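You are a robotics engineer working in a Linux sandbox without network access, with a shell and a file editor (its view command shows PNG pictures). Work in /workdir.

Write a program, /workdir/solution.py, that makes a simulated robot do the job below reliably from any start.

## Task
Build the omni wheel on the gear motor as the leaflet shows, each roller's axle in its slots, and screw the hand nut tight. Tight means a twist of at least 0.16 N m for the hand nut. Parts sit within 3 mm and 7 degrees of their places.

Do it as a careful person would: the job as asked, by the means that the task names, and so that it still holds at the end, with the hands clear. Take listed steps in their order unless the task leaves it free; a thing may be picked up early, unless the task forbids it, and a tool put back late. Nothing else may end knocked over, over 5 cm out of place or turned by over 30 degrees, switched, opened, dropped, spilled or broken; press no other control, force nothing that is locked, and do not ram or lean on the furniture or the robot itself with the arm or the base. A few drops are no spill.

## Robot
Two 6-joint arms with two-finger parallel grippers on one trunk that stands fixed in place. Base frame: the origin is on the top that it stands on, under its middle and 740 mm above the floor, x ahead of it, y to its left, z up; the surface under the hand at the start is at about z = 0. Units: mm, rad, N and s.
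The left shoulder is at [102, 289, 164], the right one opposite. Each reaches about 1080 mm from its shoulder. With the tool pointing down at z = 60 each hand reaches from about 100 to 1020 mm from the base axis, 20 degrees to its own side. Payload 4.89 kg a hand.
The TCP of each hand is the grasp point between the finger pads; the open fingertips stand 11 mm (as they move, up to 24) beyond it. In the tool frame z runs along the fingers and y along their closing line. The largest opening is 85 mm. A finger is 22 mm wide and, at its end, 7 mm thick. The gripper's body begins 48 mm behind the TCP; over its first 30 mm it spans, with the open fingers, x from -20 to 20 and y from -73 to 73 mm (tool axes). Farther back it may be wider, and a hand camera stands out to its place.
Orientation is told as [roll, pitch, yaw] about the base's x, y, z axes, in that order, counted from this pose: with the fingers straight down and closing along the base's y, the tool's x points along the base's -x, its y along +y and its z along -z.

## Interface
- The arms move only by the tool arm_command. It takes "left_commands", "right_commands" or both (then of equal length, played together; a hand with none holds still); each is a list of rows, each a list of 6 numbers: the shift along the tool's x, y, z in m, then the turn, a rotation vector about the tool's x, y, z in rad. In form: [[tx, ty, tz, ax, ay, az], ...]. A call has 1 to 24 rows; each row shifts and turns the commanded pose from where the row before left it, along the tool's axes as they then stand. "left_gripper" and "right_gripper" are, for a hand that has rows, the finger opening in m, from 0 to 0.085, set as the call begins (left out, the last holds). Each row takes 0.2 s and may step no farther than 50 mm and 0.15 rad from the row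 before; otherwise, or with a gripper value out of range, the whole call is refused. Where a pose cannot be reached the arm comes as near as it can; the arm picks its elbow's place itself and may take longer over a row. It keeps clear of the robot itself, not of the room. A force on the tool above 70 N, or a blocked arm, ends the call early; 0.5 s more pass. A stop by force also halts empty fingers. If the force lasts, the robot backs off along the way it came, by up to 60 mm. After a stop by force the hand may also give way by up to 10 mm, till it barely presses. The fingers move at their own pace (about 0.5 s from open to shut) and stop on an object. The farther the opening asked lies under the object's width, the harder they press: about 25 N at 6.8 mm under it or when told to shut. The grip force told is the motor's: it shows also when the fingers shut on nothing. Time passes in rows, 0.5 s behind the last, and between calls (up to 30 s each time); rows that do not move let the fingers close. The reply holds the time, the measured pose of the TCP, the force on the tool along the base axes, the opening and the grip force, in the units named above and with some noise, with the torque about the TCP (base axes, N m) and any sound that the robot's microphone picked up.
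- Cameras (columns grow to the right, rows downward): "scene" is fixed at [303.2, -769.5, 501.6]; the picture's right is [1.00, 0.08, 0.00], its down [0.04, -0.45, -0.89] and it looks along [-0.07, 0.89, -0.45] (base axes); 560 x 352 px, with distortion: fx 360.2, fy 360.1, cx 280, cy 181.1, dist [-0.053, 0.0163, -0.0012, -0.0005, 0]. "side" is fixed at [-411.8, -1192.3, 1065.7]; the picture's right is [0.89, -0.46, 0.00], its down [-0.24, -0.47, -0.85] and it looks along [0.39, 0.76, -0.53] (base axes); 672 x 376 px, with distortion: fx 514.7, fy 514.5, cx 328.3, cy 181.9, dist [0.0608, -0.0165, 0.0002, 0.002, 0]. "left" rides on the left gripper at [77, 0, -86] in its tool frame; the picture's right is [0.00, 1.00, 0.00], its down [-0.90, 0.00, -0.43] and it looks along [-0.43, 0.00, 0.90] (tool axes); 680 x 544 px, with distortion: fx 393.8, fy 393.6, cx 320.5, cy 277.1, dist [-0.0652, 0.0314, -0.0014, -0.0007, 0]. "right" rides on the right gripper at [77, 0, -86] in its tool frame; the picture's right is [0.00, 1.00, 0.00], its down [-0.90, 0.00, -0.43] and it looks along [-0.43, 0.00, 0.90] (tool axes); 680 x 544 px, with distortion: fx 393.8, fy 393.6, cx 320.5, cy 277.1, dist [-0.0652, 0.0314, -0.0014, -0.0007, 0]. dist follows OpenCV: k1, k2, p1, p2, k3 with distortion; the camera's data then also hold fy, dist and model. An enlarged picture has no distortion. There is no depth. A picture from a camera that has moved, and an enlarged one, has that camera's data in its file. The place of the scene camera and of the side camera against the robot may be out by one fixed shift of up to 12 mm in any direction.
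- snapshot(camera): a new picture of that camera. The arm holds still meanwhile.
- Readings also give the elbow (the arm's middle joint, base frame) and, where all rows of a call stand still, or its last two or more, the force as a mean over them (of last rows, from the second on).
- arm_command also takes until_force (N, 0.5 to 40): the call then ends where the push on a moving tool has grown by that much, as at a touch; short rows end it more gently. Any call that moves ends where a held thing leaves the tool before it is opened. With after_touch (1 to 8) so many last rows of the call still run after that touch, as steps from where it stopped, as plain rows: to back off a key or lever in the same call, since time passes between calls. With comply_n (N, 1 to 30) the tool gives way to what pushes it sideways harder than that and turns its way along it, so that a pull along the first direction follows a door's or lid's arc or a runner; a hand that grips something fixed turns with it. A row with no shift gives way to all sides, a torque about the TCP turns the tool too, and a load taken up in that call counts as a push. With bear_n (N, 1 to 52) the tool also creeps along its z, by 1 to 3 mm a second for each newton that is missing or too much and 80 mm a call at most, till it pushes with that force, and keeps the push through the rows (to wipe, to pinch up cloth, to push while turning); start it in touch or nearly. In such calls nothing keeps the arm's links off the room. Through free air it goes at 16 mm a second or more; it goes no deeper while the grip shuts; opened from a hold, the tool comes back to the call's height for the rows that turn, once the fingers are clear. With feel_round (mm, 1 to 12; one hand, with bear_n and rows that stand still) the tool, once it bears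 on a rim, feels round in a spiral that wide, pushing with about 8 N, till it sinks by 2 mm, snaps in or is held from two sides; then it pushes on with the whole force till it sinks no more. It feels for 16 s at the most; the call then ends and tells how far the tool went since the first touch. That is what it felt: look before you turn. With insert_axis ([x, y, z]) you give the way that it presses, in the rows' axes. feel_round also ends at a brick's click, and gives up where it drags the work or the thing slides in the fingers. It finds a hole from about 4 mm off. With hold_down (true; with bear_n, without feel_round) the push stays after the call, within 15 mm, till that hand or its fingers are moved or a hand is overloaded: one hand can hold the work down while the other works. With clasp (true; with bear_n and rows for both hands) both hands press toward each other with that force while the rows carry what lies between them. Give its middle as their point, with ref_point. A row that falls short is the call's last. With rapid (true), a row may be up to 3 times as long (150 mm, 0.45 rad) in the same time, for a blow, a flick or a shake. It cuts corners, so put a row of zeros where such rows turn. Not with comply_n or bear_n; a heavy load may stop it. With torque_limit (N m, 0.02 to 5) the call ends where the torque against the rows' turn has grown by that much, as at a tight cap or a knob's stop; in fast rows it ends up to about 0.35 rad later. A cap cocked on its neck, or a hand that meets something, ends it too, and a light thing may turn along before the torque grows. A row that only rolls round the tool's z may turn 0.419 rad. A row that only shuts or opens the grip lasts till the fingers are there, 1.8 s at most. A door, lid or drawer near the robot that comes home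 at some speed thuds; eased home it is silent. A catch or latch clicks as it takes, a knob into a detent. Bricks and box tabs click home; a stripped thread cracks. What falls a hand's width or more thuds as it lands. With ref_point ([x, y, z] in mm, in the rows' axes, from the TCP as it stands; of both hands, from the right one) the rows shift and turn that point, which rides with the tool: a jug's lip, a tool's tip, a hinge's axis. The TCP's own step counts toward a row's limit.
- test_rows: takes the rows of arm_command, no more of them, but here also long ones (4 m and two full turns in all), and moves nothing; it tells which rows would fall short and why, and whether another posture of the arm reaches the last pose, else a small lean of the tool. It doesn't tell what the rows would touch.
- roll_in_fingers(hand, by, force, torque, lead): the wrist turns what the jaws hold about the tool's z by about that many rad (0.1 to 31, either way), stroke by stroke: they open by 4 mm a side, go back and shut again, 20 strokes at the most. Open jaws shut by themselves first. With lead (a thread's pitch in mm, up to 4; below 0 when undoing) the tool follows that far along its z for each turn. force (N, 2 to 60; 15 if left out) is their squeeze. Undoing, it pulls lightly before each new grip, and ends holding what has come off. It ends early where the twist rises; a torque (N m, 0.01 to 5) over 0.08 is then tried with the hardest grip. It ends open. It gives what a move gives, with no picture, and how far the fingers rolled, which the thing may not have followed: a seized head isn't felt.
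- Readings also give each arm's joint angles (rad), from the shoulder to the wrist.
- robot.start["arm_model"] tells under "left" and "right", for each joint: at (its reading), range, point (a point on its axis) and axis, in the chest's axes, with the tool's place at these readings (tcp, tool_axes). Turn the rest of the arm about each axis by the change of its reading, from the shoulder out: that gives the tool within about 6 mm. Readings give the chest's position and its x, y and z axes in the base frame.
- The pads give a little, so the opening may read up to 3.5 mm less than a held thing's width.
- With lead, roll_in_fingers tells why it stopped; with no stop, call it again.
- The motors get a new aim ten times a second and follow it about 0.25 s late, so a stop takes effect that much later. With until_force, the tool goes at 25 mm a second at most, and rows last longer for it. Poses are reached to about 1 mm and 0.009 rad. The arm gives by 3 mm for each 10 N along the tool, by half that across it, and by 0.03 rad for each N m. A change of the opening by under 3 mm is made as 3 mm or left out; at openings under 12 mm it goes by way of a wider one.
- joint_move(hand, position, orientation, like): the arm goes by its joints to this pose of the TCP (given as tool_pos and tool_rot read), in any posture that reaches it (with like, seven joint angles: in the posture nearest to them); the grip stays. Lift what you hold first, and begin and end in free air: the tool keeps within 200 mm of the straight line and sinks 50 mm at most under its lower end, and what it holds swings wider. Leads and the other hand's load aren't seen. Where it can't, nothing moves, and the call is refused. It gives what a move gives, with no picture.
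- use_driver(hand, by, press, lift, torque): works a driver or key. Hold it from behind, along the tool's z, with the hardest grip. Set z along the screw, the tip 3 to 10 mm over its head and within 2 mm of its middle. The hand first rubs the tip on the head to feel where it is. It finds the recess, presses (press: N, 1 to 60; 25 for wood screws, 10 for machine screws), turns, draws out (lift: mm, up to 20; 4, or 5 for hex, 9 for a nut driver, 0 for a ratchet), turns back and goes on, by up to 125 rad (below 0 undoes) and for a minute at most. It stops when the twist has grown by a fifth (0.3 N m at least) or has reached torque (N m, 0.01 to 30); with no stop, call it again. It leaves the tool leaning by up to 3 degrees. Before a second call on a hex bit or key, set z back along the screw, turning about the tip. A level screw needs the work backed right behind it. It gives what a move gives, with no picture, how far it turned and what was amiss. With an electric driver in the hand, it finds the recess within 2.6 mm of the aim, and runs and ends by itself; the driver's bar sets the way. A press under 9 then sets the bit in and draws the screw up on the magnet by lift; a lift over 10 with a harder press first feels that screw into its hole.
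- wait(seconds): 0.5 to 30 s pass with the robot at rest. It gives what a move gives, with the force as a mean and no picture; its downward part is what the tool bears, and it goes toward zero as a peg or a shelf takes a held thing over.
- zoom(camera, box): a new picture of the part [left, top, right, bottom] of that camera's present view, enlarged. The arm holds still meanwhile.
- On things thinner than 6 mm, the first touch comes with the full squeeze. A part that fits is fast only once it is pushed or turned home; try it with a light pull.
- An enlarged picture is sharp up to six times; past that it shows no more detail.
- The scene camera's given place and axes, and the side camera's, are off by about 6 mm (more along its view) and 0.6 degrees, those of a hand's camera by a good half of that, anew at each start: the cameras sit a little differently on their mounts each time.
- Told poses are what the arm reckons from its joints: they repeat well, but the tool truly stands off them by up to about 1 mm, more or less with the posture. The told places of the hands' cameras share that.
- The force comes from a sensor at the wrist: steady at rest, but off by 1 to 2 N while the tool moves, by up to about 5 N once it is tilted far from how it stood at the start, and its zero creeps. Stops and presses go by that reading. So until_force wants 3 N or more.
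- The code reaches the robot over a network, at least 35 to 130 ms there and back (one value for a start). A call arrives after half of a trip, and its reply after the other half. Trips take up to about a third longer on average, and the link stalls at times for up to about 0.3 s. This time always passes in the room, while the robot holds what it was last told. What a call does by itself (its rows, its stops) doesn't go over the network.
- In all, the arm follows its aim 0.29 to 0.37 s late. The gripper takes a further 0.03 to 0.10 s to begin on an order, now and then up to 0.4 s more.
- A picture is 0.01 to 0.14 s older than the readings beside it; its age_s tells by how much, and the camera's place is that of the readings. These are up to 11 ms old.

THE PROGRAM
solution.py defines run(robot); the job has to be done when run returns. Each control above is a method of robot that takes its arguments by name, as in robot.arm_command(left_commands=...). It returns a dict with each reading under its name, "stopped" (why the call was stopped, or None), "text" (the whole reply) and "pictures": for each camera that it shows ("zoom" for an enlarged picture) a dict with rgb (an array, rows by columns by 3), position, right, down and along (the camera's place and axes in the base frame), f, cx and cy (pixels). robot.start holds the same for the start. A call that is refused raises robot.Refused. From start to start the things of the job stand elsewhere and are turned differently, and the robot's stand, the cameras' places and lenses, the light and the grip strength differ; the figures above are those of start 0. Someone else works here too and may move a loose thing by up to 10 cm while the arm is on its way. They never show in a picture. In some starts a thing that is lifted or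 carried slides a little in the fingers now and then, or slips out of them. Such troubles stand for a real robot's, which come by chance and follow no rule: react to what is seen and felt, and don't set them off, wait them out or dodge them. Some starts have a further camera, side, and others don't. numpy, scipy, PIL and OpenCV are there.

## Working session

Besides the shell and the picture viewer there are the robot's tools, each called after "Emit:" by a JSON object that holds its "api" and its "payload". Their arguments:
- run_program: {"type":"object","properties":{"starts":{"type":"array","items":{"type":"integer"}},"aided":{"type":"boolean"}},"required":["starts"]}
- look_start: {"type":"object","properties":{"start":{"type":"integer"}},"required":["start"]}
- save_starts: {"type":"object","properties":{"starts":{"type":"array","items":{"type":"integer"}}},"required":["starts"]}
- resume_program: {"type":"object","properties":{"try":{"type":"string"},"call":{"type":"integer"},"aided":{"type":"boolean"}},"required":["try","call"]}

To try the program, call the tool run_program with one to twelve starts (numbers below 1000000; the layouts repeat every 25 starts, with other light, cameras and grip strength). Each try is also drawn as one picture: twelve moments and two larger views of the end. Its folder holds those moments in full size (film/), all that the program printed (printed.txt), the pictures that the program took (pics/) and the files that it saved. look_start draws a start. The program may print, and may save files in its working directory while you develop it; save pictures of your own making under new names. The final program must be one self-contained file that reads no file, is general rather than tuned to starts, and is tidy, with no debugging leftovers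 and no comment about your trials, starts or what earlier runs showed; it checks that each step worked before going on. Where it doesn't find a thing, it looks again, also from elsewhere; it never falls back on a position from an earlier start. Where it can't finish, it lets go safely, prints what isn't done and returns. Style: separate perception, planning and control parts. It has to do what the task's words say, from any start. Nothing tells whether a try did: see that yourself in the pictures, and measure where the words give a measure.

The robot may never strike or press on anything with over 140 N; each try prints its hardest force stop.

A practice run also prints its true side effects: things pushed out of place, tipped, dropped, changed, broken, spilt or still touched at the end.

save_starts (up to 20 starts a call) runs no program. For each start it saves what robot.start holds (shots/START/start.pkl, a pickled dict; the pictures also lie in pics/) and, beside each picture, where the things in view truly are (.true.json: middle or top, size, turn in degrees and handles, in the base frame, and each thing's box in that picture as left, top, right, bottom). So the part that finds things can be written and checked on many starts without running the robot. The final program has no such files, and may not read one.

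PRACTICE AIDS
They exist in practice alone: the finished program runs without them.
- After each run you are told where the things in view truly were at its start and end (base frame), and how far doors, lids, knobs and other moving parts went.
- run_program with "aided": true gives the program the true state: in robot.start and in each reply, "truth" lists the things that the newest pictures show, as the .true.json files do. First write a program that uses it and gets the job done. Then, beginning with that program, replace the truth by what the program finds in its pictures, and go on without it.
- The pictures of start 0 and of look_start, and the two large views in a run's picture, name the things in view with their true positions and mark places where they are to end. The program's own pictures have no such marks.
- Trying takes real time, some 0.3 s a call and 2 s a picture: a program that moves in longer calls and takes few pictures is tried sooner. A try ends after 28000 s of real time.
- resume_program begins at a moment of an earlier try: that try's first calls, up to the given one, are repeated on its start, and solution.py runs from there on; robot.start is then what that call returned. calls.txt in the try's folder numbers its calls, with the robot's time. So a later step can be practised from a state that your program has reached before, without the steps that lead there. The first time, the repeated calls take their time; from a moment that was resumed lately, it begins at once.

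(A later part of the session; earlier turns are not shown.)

View /workdir/v/ov0.png

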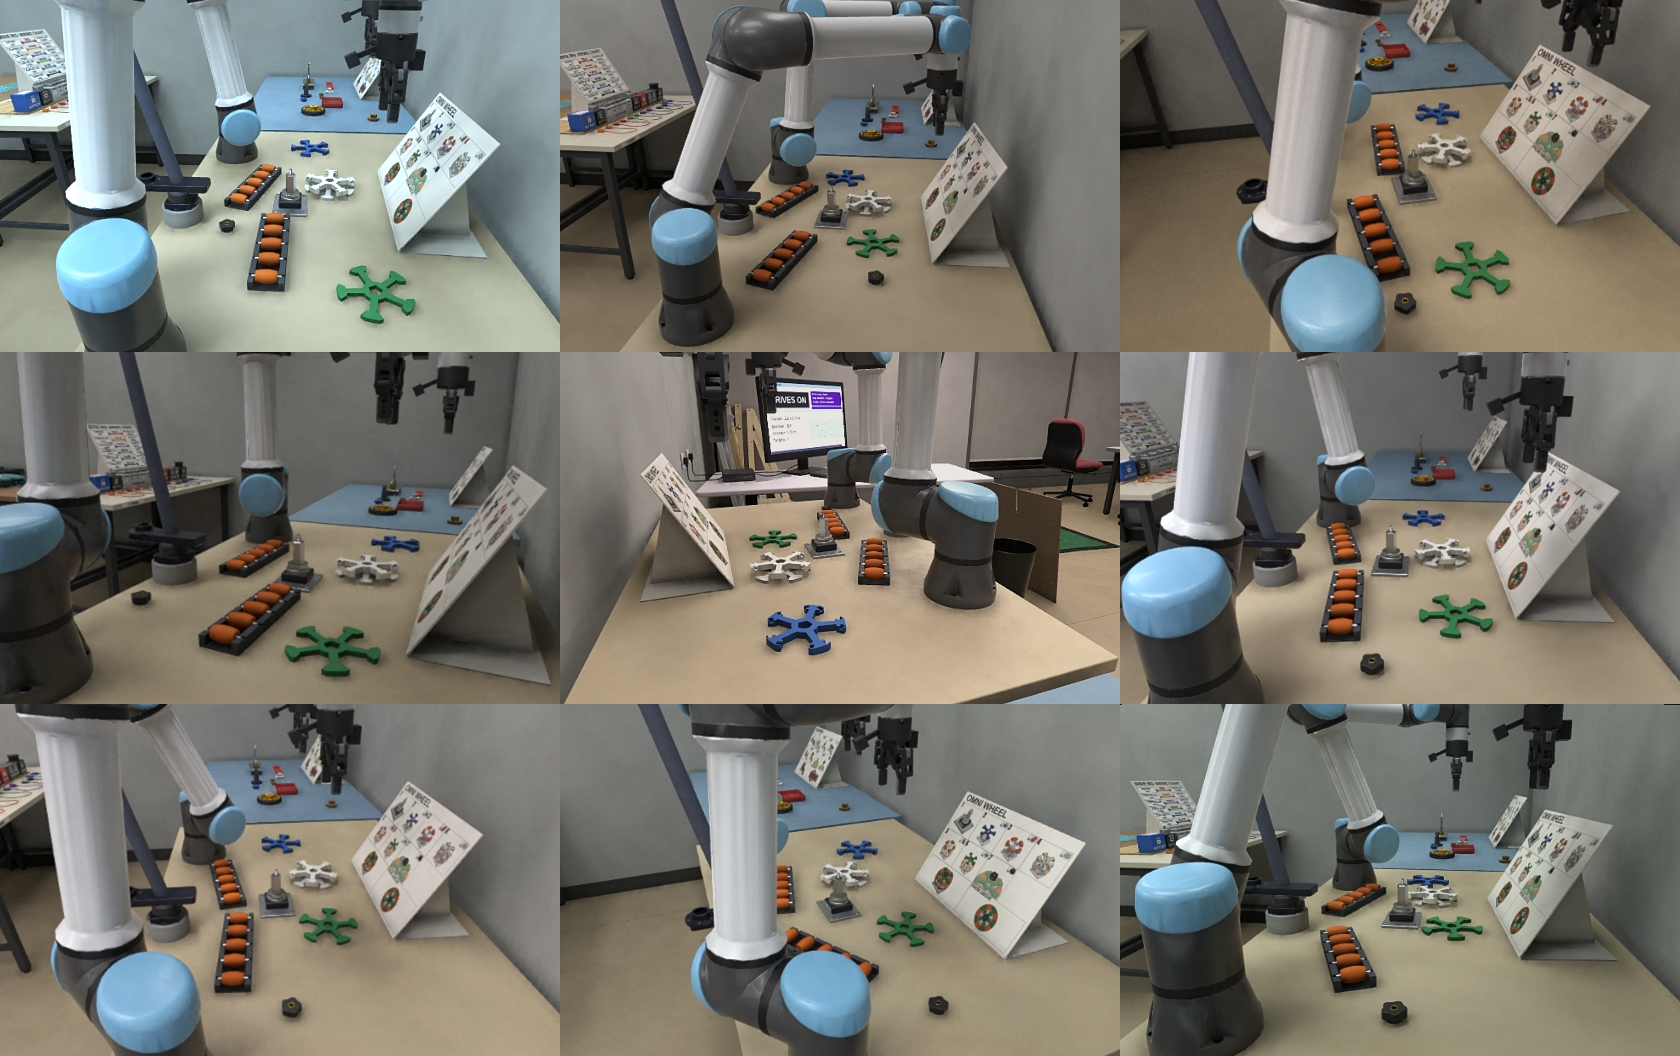

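View /workdir/v/ov1.png

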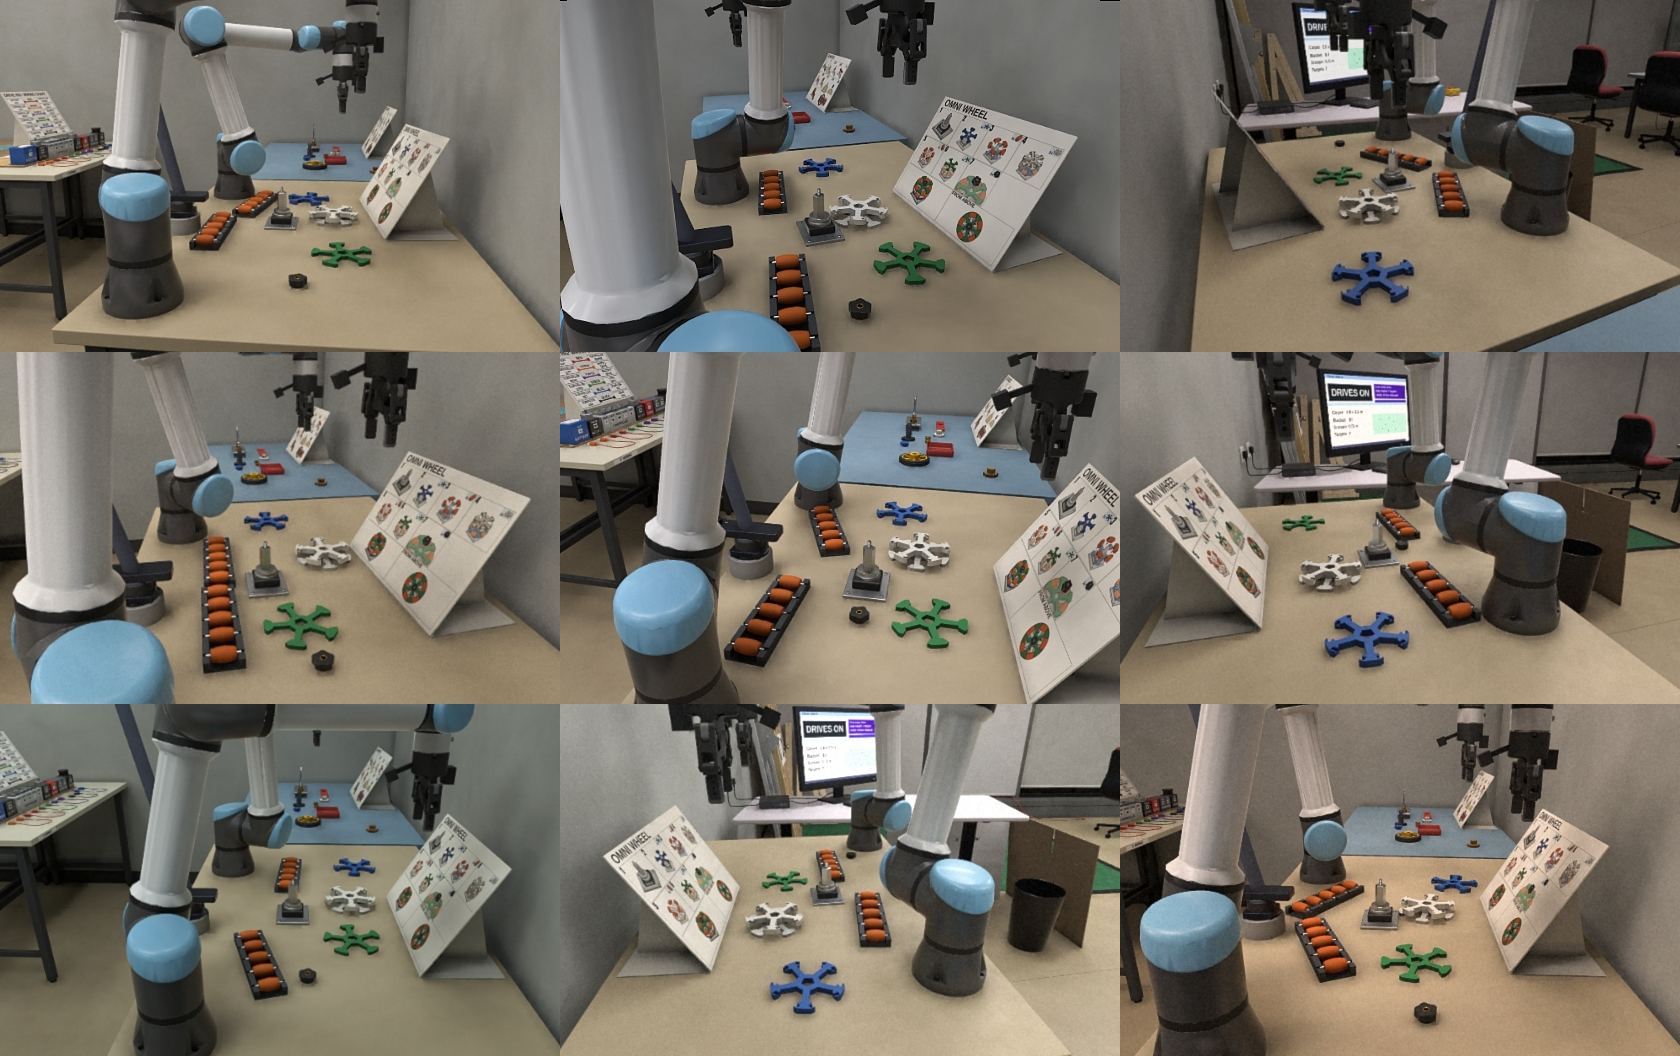

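```bash
cd /workdir; cat > dev/base.py <<'E'
import numpy as np, json, pickle
from scipy.spatial.transform import Rotation as Rot
R0=np.diag([-1.,1,-1])
def pose(r,h):
    return np.array(r[h+'_tool_pos'],float), Rot.from_euler('xyz',r[h+'_tool_rot']).as_matrix()@R0
def down(yaw,pitch=0,roll=0):
    return Rot.from_euler('xyz',[roll,pitch,yaw]).as_matrix()@R0
class Arm:
    def __init__(s,robot,h):
        s.robot=robot;s.h=h;s.r=robot.start;s.p,s.R=pose(s.r,h)
    def rows(s,p,R,step=45,astep=0.14):
        p=np.array(p,float)
        rv=Rot.from_matrix(s.R.T@R).as_rotvec()
        n=int(max(1,np.ceil(np.linalg.norm(p-s.p)/step),np.ceil(np.linalg.norm(rv)/astep)))
        out=[];Rc=s.R.copy()
        for i in range(n):
            out.append(list(Rc.T@(p-s.p)/n/1000)+list(rv/n))
            Rc=Rc@Rot.from_rotvec(rv/n).as_matrix()
        return [[float(x) for x in r] for r in out]
    def go(s,p,R=None,grip=None,step=45,**kw):
        R=s.R if R is None else R
        rows=s.rows(p,R,step)
        for i in range(0,len(rows),24):
            a={s.h+'_commands':rows[i:i+24]}
            if grip is not None:a[s.h+'_gripper']=grip/1000
            s.r=s.robot.arm_command(**a,**kw)
            if s.r['stopped']: break
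        s.p,s.R=pose(s.r,s.h)
        print(s.h,'go',np.round(p,1),'->',s.p,s.r[s.h+'_tool_rot'],s.r['stopped'],s.r[s.h+'_wrist_force'],s.r[s.h+'_grip_width'],list(s.r.get('pictures',{})))
        return s.r
E
cat dev/base.py > solution.py; cat >> solution.py <<'E'
def run(robot):
    print(robot.start.get('truth'))
    a=Arm(robot,'right')
    a.go([330,97,330],down(0,-0.3))
    print(a.r['text'])
    r=robot.snapshot(camera='right')
    print(r['text'])
    for box in ([100,60,340,250],[300,60,540,250],[100,200,340,390],[300,200,540,390]):
        r=robot.zoom(camera='right',box=box)
    print(r['text'],{k:(v if k!='rgb' else v.shape) for k,v in r['pictures']['zoom'].items()})
    a.go([330,60,250],down(0))
    r=robot.snapshot(camera='right')
    a.go([330,60,250],down(0,0.44))
    r=robot.snapshot(camera='right')
    print(r.get('truth'))
E
```

```text
(no output)
```

Emit:
{"api": "run_program", "payload": {"starts": [0], "aided": true}}

```text
start 0: the program ran to its end; ended at 5 s after 10 calls; force stops 0; side effects: none; picture: runs/003_start0/film.png
truly, at the start (base frame, mm): blue spoke plate middle [321.0, 495.0, 7.0], turned 2.0 degrees; roller middle [191.0, 274.0, 20.0], turned -106.0 degrees; roller middle [176.0, 225.0, 20.0], turned -106.0 degrees; roller middle [161.0, 175.0, 20.0], turned -106.0 degrees; roller middle [147.0, 125.0, 20.0], turned -106.0 degrees; roller middle [132.0, 75.0, 20.0], turned -106.0 degrees; white spoke plate middle [380.0, 187.0, 15.0], turned 10.0 degrees; roller middle [238.0, -16.0, 20.0], turned -90.0 degrees; roller middle [238.0, -68.0, 20.0], turned -90.0 degrees; roller middle [238.0, -120.0, 20.0], turned -90.0 degrees; roller middle [239.0, -172.0, 20.0], turned -90.0 degrees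; roller middle [239.0, -225.0, 20.0], turned -90.0 degrees; green spoke plate middle [446.0, -239.0, 5.0], turned -175.0 degrees; hand nut middle [122.0, -44.0, 10.0], turned 175.0 degrees; leaflet middle [626.0, 97.0, 133.0], turned -93.0 degrees; roller holder middle [238.0, -121.0, 11.0], turned -90.0 degrees
truly, at the end (base frame, mm): blue spoke plate middle [321.0, 495.0, 7.0], turned 2.0 degrees; roller middle [191.0, 274.0, 20.0], turned -106.0 degrees; roller middle [176.0, 225.0, 20.0], turned -106.0 degrees; roller middle [161.0, 175.0, 20.0], turned -106.0 degrees; roller middle [147.0, 125.0, 20.0], turned -106.0 degrees; roller middle [132.0, 75.0, 20.0], turned -106.0 degrees; white spoke plate middle [380.0, 187.0, 15.0], turned 10.0 degrees; roller middle [238.0, -16.0, 20.0], turned -90.0 degrees; roller middle [238.0, -68.0, 20.0], turned -90.0 degrees; roller middle [238.0, -120.0, 20.0], turned -90.0 degrees; roller middle [239.0, -172.0, 20.0], turned -90.0 degrees; roller middle [239.0, -225.0, 20.0], turned -90.0 degrees; green spoke plate middle [446.0, -239.0, 5.0], turned -175.0 degrees; hand nut middle [122.0, -44.0, 10.0], turned 175.0 degrees; roller holder middle [238.0, -121.0, 11.0], turned -90.0 degrees; roller holder middle [161.0, 174.0, 11.0], turned -106.0 degrees
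long': array([ 0.6777, -0.0008, -0.7353]), 'f': 1091.3, 'cx': 56.9, 'cy': 220.8, 'age_s': 0.038, 'rgb': (545, 680, 3)}
right go [330  60 250] -> [330.3  60.1 250.2] [0.003, 0.0, 0.007] None [0.2, -0.9, 0.3] 85.1 []
right go [330  60 250] -> [329.9  59.7 250.6] [0.003, 0.438, -0.002] None [-0.5, -1.0, 0.4] 85.1 []
[{'name': 'blue spoke plate', 'centre': [321.0, 495.0, 7.0], 'size': [140.0, 146.0, 14.0], 'yaw': 2.0, 'tilt': 0, 'foot_top_z': [0.0, 14.0]}, {'name': 'roller', 'centre': [191.0, 274.0, 20.0], 'size': [28.0, 28.0, 60.0], 'yaw': -106.0, 'tilt': 90, 'foot_top_z': [3.0, 37.0]}, {'name': 'roller', 'centre': [176.0, 225.0, 20.0], 'size': [28.0, 28.0, 60.0], 'yaw': -106.0, 'tilt': 90, 'foot_top_z': [3.0, 37.0]}, {'name': 'roller', 'centre': [161.0, 175.0, 20.0], 'size': [28.0, 28.0, 60.0], 'yaw': -106.0, 'tilt': 90, 'foot_top_z': [3.0, 37.0]}, {'name': 'roller', 'centre': [147.0, 125.0, 20.0], 'size': [28.0, 28.0, 60.0], 'yaw': -106.0, 'tilt': 90, 'foot_top_z': [3.0, 37.0]}, {'name': 'roller', 'centre': [132.0, 75.0, 20.0], 'size': [28.0, 28.0, 60.0], 'yaw': -106.0, 'tilt': 90, 'foot_top_z': [3.0, 37.0]}, {'name': 'white spoke plate', 'centre': [380.0, 187.0, 15.0], 'size': [146.0, 146.0, 29.0], 'yaw': 10.0, 'tilt': 0, 'foot_top_z': [0.0, 29.0]}, {'name': 'roller', 'centre': [238.0, -16.0, 20.0], 'size': [28.0, 28.0, 60.0], 'yaw': -90.0, 'tilt': 90, 'foot_top_z': [3.0, 37.0]}, {'name': 'roller', 'centre': [238.0, -68.0, 20.0], 'size': [28.0, 28.0, 60.0], 'yaw': -90.0, 'tilt': 90, 'foot_top_z': [3.0, 37.0]}, {'name': 'roller', 'centre': [238.0, -120.0, 20.0], 'size': [28.0, 28.0, 60.0], 'yaw': -90.0, 'tilt': 90, 'foot_top_z': [3.0, 37.0]}, {'name': 'roller', 'centre': [239.0, -172.0, 20.0], 'size': [28.0, 28.0, 60.0], 'yaw': -90.0, 'tilt': 90, 'foot_top_z': [3.0, 37.0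]}, {'name': 'roller', 'centre': [239.0, -225.0, 20.0], 'size': [28.0, 28.0, 60.0], 'yaw': -90.0, 'tilt': 90, 'foot_top_z': [3.0, 37.0]}, {'name': 'green spoke plate', 'centre': [446.0, -239.0, 5.0], 'size': [140.0, 146.0, 10.0], 'yaw': -175.0, 'tilt': 0, 'foot_top_z': [0.0, 10.0]}, {'name': 'hand nut', 'centre': [122.0, -44.0, 10.0], 'size': [37.0, 39.0, 19.0], 'yaw': 175.0, 'tilt': 0, 'foot_top_z': [0.0, 19.0]}, {'name': 'roller holder', 'centre': [238.0, -121.0, 11.0], 'size': [250.0, 72.0, 22.0], 'yaw': -90.0, 'tilt': 0, 'foot_top_z': [0.0, 22.0]}, {'name': 'roller holder', 'centre': [161.0, 174.0, 11.0], 'size': [250.0, 72.0, 22.0], 'yaw': -106.0, 'tilt': 0, 'foot_top_z': [0.0, 22.0]}]
```

```bash
cd /workdir; ls -R runs/003_start0; cat runs/003_start0/calls.txt; cut -c1-400 runs/003_start0/printed.txt
```

```text
runs/003_start0:
calls.txt
film
film.png
pics
printed.txt
solution.py

runs/003_start0/film:
00_0s.png
01_0s.png
02_0s.png
03_5s.png
04_5s.png
05_5s.png
06_5s.png
07_5s.png
08_5s.png
09_5s.png
10_5s.png
11_5s.png

runs/003_start0/pics:
000_left.json
000_left.png
000_right.json
000_right.png
000_scene.json
000_scene.png
000_side.json
000_side.png
002_right.json
002_right.png
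003_zoom.json
003_zoom.png
004_zoom.json
004_zoom.png
005_zoom.json
005_zoom.png
006_zoom.json
006_zoom.png
008_right.json
008_right.png
011_right.json
011_right.png
1 1.7 s arm_command
2 1.8 s snapshot
3 1.9 s zoom
4 2.0 s zoom
5 2.1 s zoom
6 2.2 s zoom
7 3.5 s arm_command
8 3.6 s snapshot
9 5.2 s arm_command
10 5.3 s snapshot
[{'name': 'blue spoke plate', 'centre': [321.0, 495.0, 7.0], 'size': [140.0, 146.0, 14.0], 'yaw': 2.0, 'tilt': 0, 'foot_top_z': [0.0, 14.0]}, {'name': 'roller', 'centre': [191.0, 274.0, 20.0], 'size': [28.0, 28.0, 60.0], 'yaw': -106.0, 'tilt': 90, 'foot_top_z': [3.0, 37.0]}, {'name': 'roller', 'centre': [176.0, 225.0, 20.0], 'size': [28.0, 28.0, 60.0], 'yaw': -106.0, 'tilt': 90, 'foot_top_z': [3.0
right go [330  97 330] -> [329.9  97.7 329.6] [-0.002, -0.302, -0.004] None [1.4, -0.9, 0.4] 85.1 []
time_s: 1.7
left_tool_pos: [497.3, 418.5, 360.6]
left_tool_rot: [0.0, -0.001, -0.002]
left_wrist_force: [0.0, 0.1, 0.1]
left_torque: [-0.01, -0.01, 0.0]
left_grip_width: 85.1
left_grasp_force: 0.0
left_joint angles: [-0.307, -0.18, 0.0, 1.698, 1.522, 1.571, -0.311]
left_elbow: [-9.8, 389.9, 582.0]
right_tool_pos: [329.9, 97.7, 329.6]
right_tool_rot: [-0.002, -0.302, -0.004]
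right_wrist_force: [1.4, -0.9, 0.4]
right_torque: [0.17, 0.18, 0.04]
right_grip_width: 85.1
right_grasp_force: 0.1
right_joint angles: [0.962, 0.119, 0.0, 1.562, 1.855, 1.819, 0.942]
right_elbow: [83.0, -374.9, 586.1]
right joints allow a turn about the tool's z of: [2.094, -3.84]
chest position: [-0.1, 0.2, 164.1]
chest axes: [[1.0, 0.0, 0.0], [0.0, 1.0, 0.0], [0.0, 0.0, 1.0]]
taken
2.77 times; it has an f, cx and cy of its own {'position': array([231.4,  98. , 389.6]), 'right': array([1.9e-03, 1.0e+00, 6.0e-04]), 'down': array([ 0.7353, -0.0017,  0.6777]), 'along': array([ 0.6777, -0.0008, -0.7353]), 'f': 1091.3, 'cx': 56.9, 'cy': 220.8, 'age_s': 0.038, 'rgb': (545, 680, 3)}
right go [330  60 250] -> [330.3  60.1 250.2] [0.003, 0.0, 0.007] None [0.2, -0.9, 0.3] 85.1 []
right go [330  60 250] -> [329.9  59.7 250.6] [0.003, 0.438, -0.002] None [-0.5, -1.0, 0.4] 85.1 []
[{'name': 'blue spoke plate', 'centre': [321.0, 495.0, 7.0], 'size': [140.0, 146.0, 14.0], 'yaw': 2.0, 'tilt': 0, 'foot_top_z': [0.0, 14.0]}, {'name': 'roller', 'centre': [191.0, 274.0, 20.0], 'size': [28.0, 28.0, 60.0], 'yaw': -106.0, 'tilt': 90, 'foot_top_z': [3.0, 37.0]}, {'name': 'roller', 'centre': [176.0, 225.0, 20.0], 'size': [28.0, 28.0, 60.0], 'yaw': -106.0, 'tilt': 90, 'foot_top_z': [3.0
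```

View /workdir/runs/003_start0/film.png

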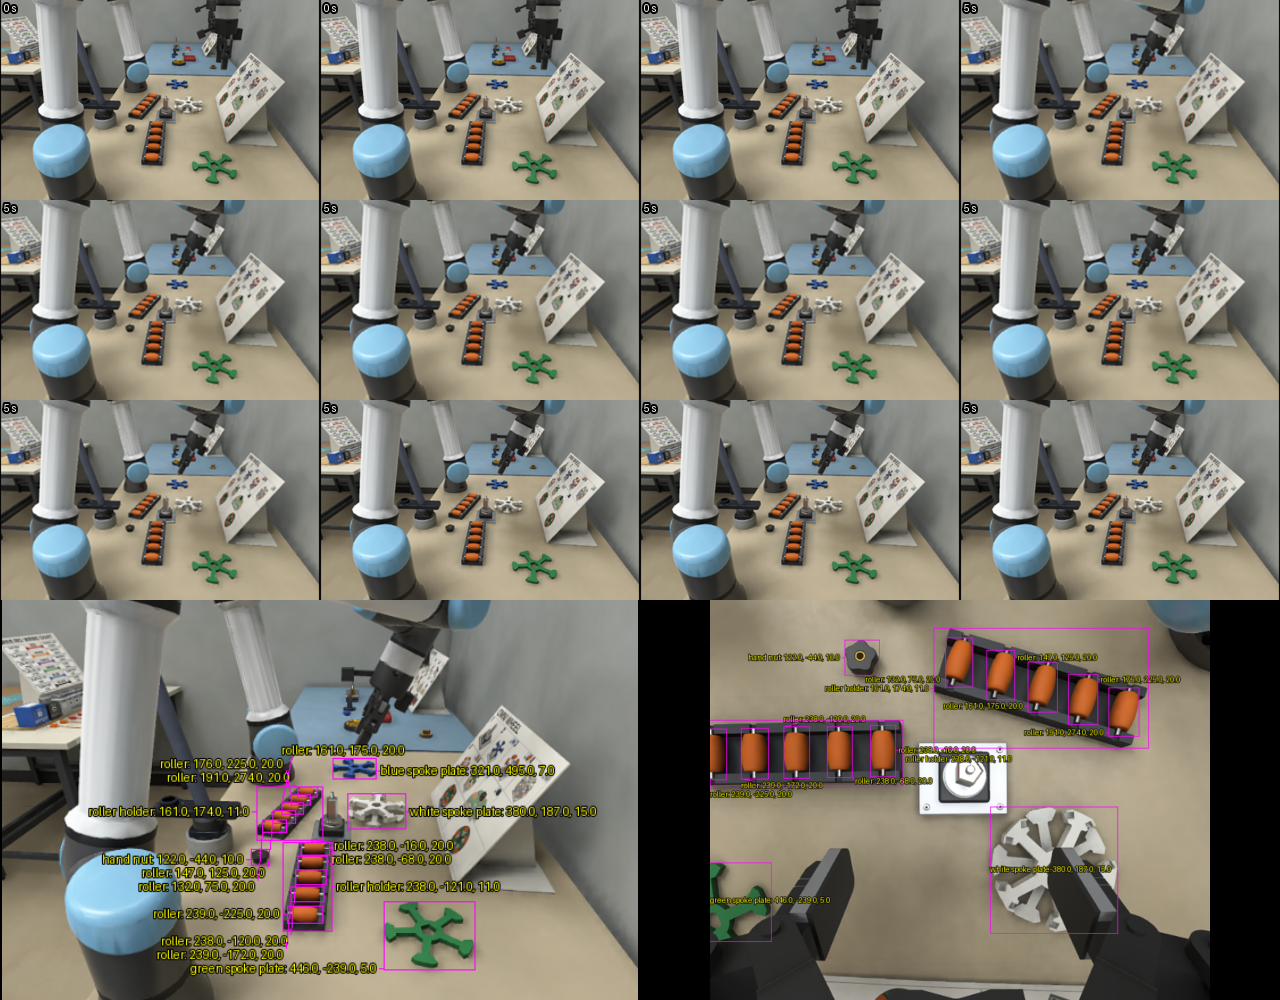

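```bash
cd /workdir; cat > dev/mont.py <<'E'
import sys, numpy as np, cv2
# mont.py out cols scale [rot] files...
out=sys.argv[1];cols=int(sys.argv[2]);sc=float(sys.argv[3]);files=sys.argv[4:]
rot=False
if files[0]=='rot': rot=True;files=files[1:]
ims=[]
for f in files:
    i=cv2.imread(f)
    if rot:i=i[::-1,::-1].copy()
    i=cv2.resize(i,None,fx=sc,fy=sc,interpolation=cv2.INTER_AREA if sc<1 else cv2.INTER_CUBIC)
    cv2.putText(i,f.split('/')[-1][:-4],(4,14),0,0.5,(0,255,255),1)
    ims.append(i)
H=max(i.shape[0] for i in ims);W=max(i.shape[1] for i in ims)
rows=(len(ims)+cols-1)//cols
M=np.zeros((rows*H,cols*W,3),np.uint8)
for k,i in enumerate(ims):M[k//cols*H:k//cols*H+i.shape[0],k%cols*W:k%cols*W+i.shape[1]]=i
cv2.imwrite(out,M)
E
P=runs/003_start0/pics; python3 dev/mont.py v/a.png 3 1 rot $P/006_zoom.png $P/005_zoom.png $P/002_right.png $P/004_zoom.png $P/003_zoom.png $P/008_right.png
```

```text
(no output)
```

View /workdir/v/a.png

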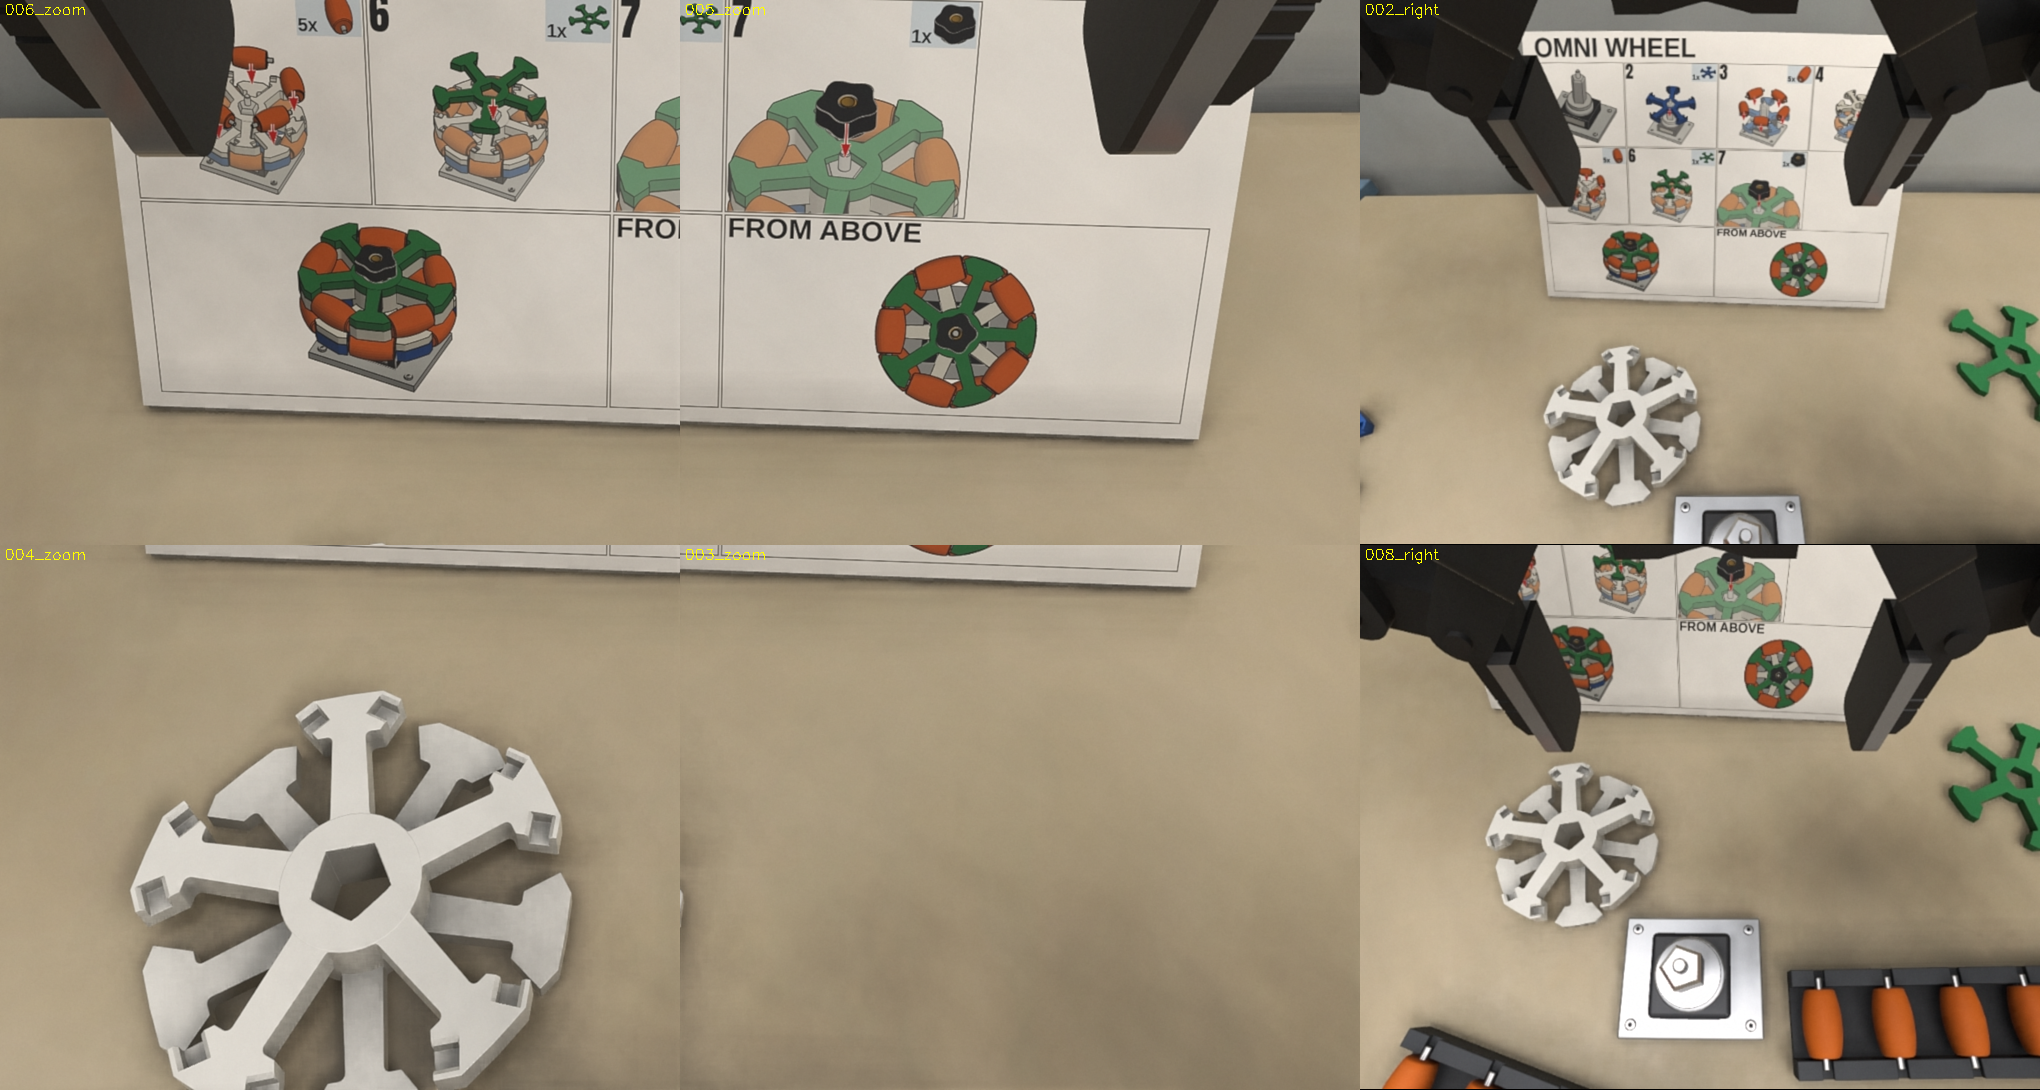

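```bash
cd /workdir; cat >> dev/base.py <<'E'
CAM=np.array([77.,0,-86]); ALONG=np.array([-0.431,0,0.9024])
def lookpose(target,dist,yaw,pitch,off=0.0):
    """tool pose such that the target is on a ray `off` rad above the optical axis"""
    R=Rot.from_euler('z',yaw).as_matrix()@down(0,pitch)
    ray=Rot.from_rotvec([0,off,0]).as_matrix()@ALONG
    return np.array(target,float)-R@(CAM+ray*dist),R
def project(pic,P):
    d=np.array(P,float)-pic['position']
    return np.array([d@pic['right'],d@pic['down']])/(d@pic['along'])*pic['f']+[pic['cx'],pic['cy']]
def zoom_at(robot,a,P,half):
    R=a.R;c=a.p+R@CAM
    pic=dict(position=c,right=R@[0,1,0],down=R@[-0.9024,0,-0.431],along=R@ALONG,f=393.8,cx=320.5,cy=277.1)
    u,v=project(pic,P);w=half*393.8/((np.array(P)-c)@pic['along'])
    box=[max(0,u-w*1.25),max(0,v-w),min(680,u+w*1.25),min(544,v+w)]
    return robot.zoom(camera=a.h,box=[int(x) for x in box])
E
cat dev/base.py > solution.py; cat >> solution.py <<'E'
def run(robot):
    a=Arm(robot,'right'); l=Arm(robot,'left')
    a.go([330,97,330],down(0,-0.45))
    for box in ([390,330,520,440],[300,330,430,440],[210,330,340,440],[160,330,290,440]):
        r=robot.zoom(camera='right',box=box)
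    a.go([330,0,330],down(0,-0.45))
    r=robot.zoom(camera='right',box=[230,330,380,450])
    M=[280,65,50]
    for yaw,pitch,d in ((0,0.3,220),(0,-0.4,220),(1.2,-0.4,220),(-1.2,-0.4,220),(1.5,0.3,220)):
        a.go(*lookpose(M,d,yaw,pitch,0.15)); zoom_at(robot,a,M,60)
    M=[380,187,15]
    for yaw,pitch,d in ((0,0.3,240),(0,-0.4,240),(-1.2,-0.4,240)):
        a.go(*lookpose(M,d,yaw,pitch,0.15)); zoom_at(robot,a,M,80)
    a.go([330,0,300],down(0))
    M=[238,-120,20]
    for yaw,pitch,d in ((0,0.3,200),(0,-0.3,200),(1.5,-0.3,200)):
        a.go(*lookpose(M,d,yaw,pitch,0.15)); zoom_at(robot,a,M,50)
    M=[446,-239,5]
    for yaw,pitch,d in ((0,0.3,240),(0,-0.4,240)):
        a.go(*lookpose(M,d,yaw,pitch,0.15)); zoom_at(robot,a,M,80)
    a.go([330,-100,300],down(0))
    M=[122,-44,10]
    for yaw,pitch,d in ((0,0.45,220),(1.5,0.0,220),(1.5,-0.4,220)):
        a.go(*lookpose(M,d,yaw,pitch,0.15)); zoom_at(robot,a,M,30)
    a.go([330,-200,300],down(0))
    M=[321,495,7]
    for yaw,pitch,d in ((0,0.3,240),(0,-0.2,240),(-1.2,-0.3,240)):
        l.go(*lookpose(M,d,yaw,pitch,0.15)); zoom_at(robot,l,M,80)
E
```

```text
(no output)
```

Emit:
{"api": "run_program", "payload": {"starts": [0]}}

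```text
start 0: the program ran to its end; ended at 60 s after 48 calls; force stops 0; side effects: none; picture: runs/004_start0/film.png
truly, at the start (base frame, mm): blue spoke plate middle [321.0, 495.0, 7.0], turned 2.0 degrees; roller middle [191.0, 274.0, 20.0], turned -106.0 degrees; roller middle [176.0, 225.0, 20.0], turned -106.0 degrees; roller middle [161.0, 175.0, 20.0], turned -106.0 degrees; roller middle [147.0, 125.0, 20.0], turned -106.0 degrees; roller middle [132.0, 75.0, 20.0], turned -106.0 degrees; white spoke plate middle [380.0, 187.0, 15.0], turned 10.0 degrees; roller middle [238.0, -16.0, 20.0], turned -90.0 degrees; roller middle [238.0, -68.0, 20.0], turned -90.0 degrees; roller middle [238.0, -120.0, 20.0], turned -90.0 degrees; roller middle [239.0, -172.0, 20.0], turned -90.0 degrees; roller middle [239.0, -225.0, 20.0], turned -90.0 degrees; green spoke plate middle [446.0, -239.0, 5.0], turned -175.0 degrees; hand nut middle [122.0, -44.0, 10.0], turned 175.0 degrees; leaflet middle [626.0, 97.0, 133.0], turned -93.0 degrees; roller holder middle [238.0, -121.0, 11.0], turned -90.0 degrees
truly, at the end (base frame, mm): blue spoke plate middle [321.0, 495.0, 7.0], turned 2.0 degrees; roller middle [191.0, 274.0, 20.0], turned -106.0 degrees; roller middle [176.0, 225.0, 20.0], turned -106.0 degrees; roller middle [161.0, 175.0, 20.0], turned -106.0 degrees; roller middle [147.0, 125.0, 20.0], turned -106.0 degrees; roller middle [132.0, 75.0, 20.0], turned -106.0 degrees; white spoke plate middle [380.0, 187.0, 15.0], turned 10.0 degrees; roller middle [238.0, -16.0, 20.0], turned -90.0 degrees; roller middle [238.0, -68.0, 20.0], turned -90.0 degrees; roller middle [238.0, -120.0, 20.0], turned -90.0 degrees; roller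 middle [239.0, -172.0, 20.0], turned -90.0 degrees; roller middle [239.0, -225.0, 20.0], turned -90.0 degrees; green spoke plate middle [446.0, -239.0, 5.0], turned -175.0 degrees; hand nut middle [122.0, -44.0, 10.0], turned 175.0 degrees; roller holder middle [238.0, -121.0, 11.0], turned -90.0 degrees; roller holder middle [161.0, 174.0, 11.0], turned -106.0 degrees
 330.1] [0.003, -0.456, -0.005] None [1.9, -0.1, -0.2] 85.1 []
right go [330   0 330] -> [331.4  -0.7 329.5] [-0.002, -0.445, 0.009] None [2.7, 0.2, -1.3] 85.1 []
right go [329.1  65.  165.1] -> [329.7  65.2 165.4] [-0.002, 0.304, -0.005] None [-0.3, -1.4, 0.2] 85.1 []
right go [243.4  65.  169.7] -> [243.   64.4 169.9] [-0.002, -0.403, 0.0] None [2.1, 0.5, -0.9] 85.1 []
right go [266.7  30.9 169.7] -> [266.2  31.7 169.3] [-0.003, -0.403, 1.203] None [0.8, -0.2, -0.2] 85.1 []
right go [266.7  99.1 169.7] -> [267.6  98.5 169.5] [0.0, -0.403, -1.199] None [0.3, 0.1, 0.2] 85.1 []
right go [283.5 114.  165.1] -> [283.5 113.7 164.8] [0.002, 0.29, 1.499] None [0.8, -0.6, -0.1] 85.1 []
right go [429.2 187.  150.1] -> [428.7 187.2 149.7] [-0.005, 0.304, 0.003] None [-0.8, -1.2, 0.2] 85.1 []
right go [330.6 187.  150. ] -> [330.7 187.1 149.6] [0.0, -0.401, -0.004] None [1.8, 0.6, -0.3] 85.1 []
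right go [362.1 233.  150. ] -> [361.5 232.6 150.6] [0.0, -0.398, -1.201] None [0.6, -0.6, -0.7] 85.1 []
right go [330   0 300] -> [3.302e+02 3.000e-01 3.008e+02] [-0.002, -0.006, 0.003] None [0.0, -0.6, -0.3] 85.1 []
right go [ 287.  -120.   115.1] -> [ 287.2 -119.2  115.1] [0.0, 0.306, -0.002] None [-0.1, -1.1, 0.3] 85.1 []
right go [ 224.8 -120.   126.2] -> [ 223.9 -120.2  126.2] [0.0, -0.306, -0.002] None [2.1, 0.1, -0.7] 85.1 []
right go [ 237.1 -133.2  126.2] -> [ 237.3 -133.3  125.3] [0.003, -0.3, 1.503] None [0.1, -0.3, -0.1] 85.1 []
right go [ 495.2 -239.   140.1] -> [ 495.6 -239.9  139.7] [0.0, 0.302, -0.002] None [-0.7, -1.2, -0.3] 85.1 []
right go [ 396.6 -239.   140. ] -> [ 396.2 -239.2  140.8] [0.0, -0.405, -0.003] None [1.7, -0.1, -1.5] 85.1 []
right go [ 330 -100  300] -> [329.8 -99.5 299.6] [-0.007, 0.0, 0.002] None [0.2, -0.4, -0.6] 85.1 []
right go [187.8 -44.  116.5] -> [186.9 -43.6 117.2] [0.0, 0.456, 0.007] None [-0.3, -1.9, 0.4] 85.1 []
right go [122.9 -31.1 134.5] -> [123.1 -31.1 134.8] [-0.002, -0.004, 1.494] None [1.1, -0.7, -0.4] 85.1 []
right go [119.4 -80.5 129.7] -> [120.1 -79.9 129.6] [0.004, -0.405, 1.499] None [0.7, 0.2, -0.5] 85.1 []
right go [ 330 -200  300] -> [ 329.3 -199.6  301. ] [0.0, -0.004, -0.003] None [0.4, -0.5, -0.6] 85.1 []
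left go [370.2 495.  142.1] -> [370.1 494.8 141.4] [-0.004, 0.298, 0.0] None [-0.3, 0.3, 0.0] 85.1 []
left go [299.4 495.  149.1] -> [300.  495.1 149.4] [0.001, -0.199, 0.0] None [0.2, -0.2, 0.2] 85.1 []
left go [308.1 528.2 146.3] -> [307.7 529.  146.9] [0.003, -0.298, -1.204] None [-0.7, -0.7, -0.7] 85.1 []
```

```bash
cd /workdir; P=runs/004_start0/pics; ls $P/*zoom.png; F=($P/*zoom.png); python3 dev/mont.py v/a.png 3 0.9 rot ${F[@]:0:5};  python3 dev/mont.py v/b.png 3 1 rot ${F[@]:5:6}; python3 dev/mont.py v/c.png 3 1 rot ${F[@]:11:6}; python3 dev/mont.py v/d.png 3 1 rot ${F[@]:18:6}
```

```text
runs/004_start0/pics/002_zoom.png
runs/004_start0/pics/003_zoom.png
runs/004_start0/pics/004_zoom.png
runs/004_start0/pics/005_zoom.png
runs/004_start0/pics/007_zoom.png
runs/004_start0/pics/010_zoom.png
runs/004_start0/pics/012_zoom.png
runs/004_start0/pics/014_zoom.png
runs/004_start0/pics/017_zoom.png
runs/004_start0/pics/019_zoom.png
runs/004_start0/pics/022_zoom.png
runs/004_start0/pics/024_zoom.png
runs/004_start0/pics/026_zoom.png
runs/004_start0/pics/030_zoom.png
runs/004_start0/pics/032_zoom.png
runs/004_start0/pics/035_zoom.png
runs/004_start0/pics/037_zoom.png
runs/004_start0/pics/040_zoom.png
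runs/004_start0/pics/043_zoom.png
runs/004_start0/pics/046_zoom.png
runs/004_start0/pics/048_zoom.png
runs/004_start0/pics/052_zoom.png
runs/004_start0/pics/054_zoom.png
runs/004_start0/pics/056_zoom.png
```

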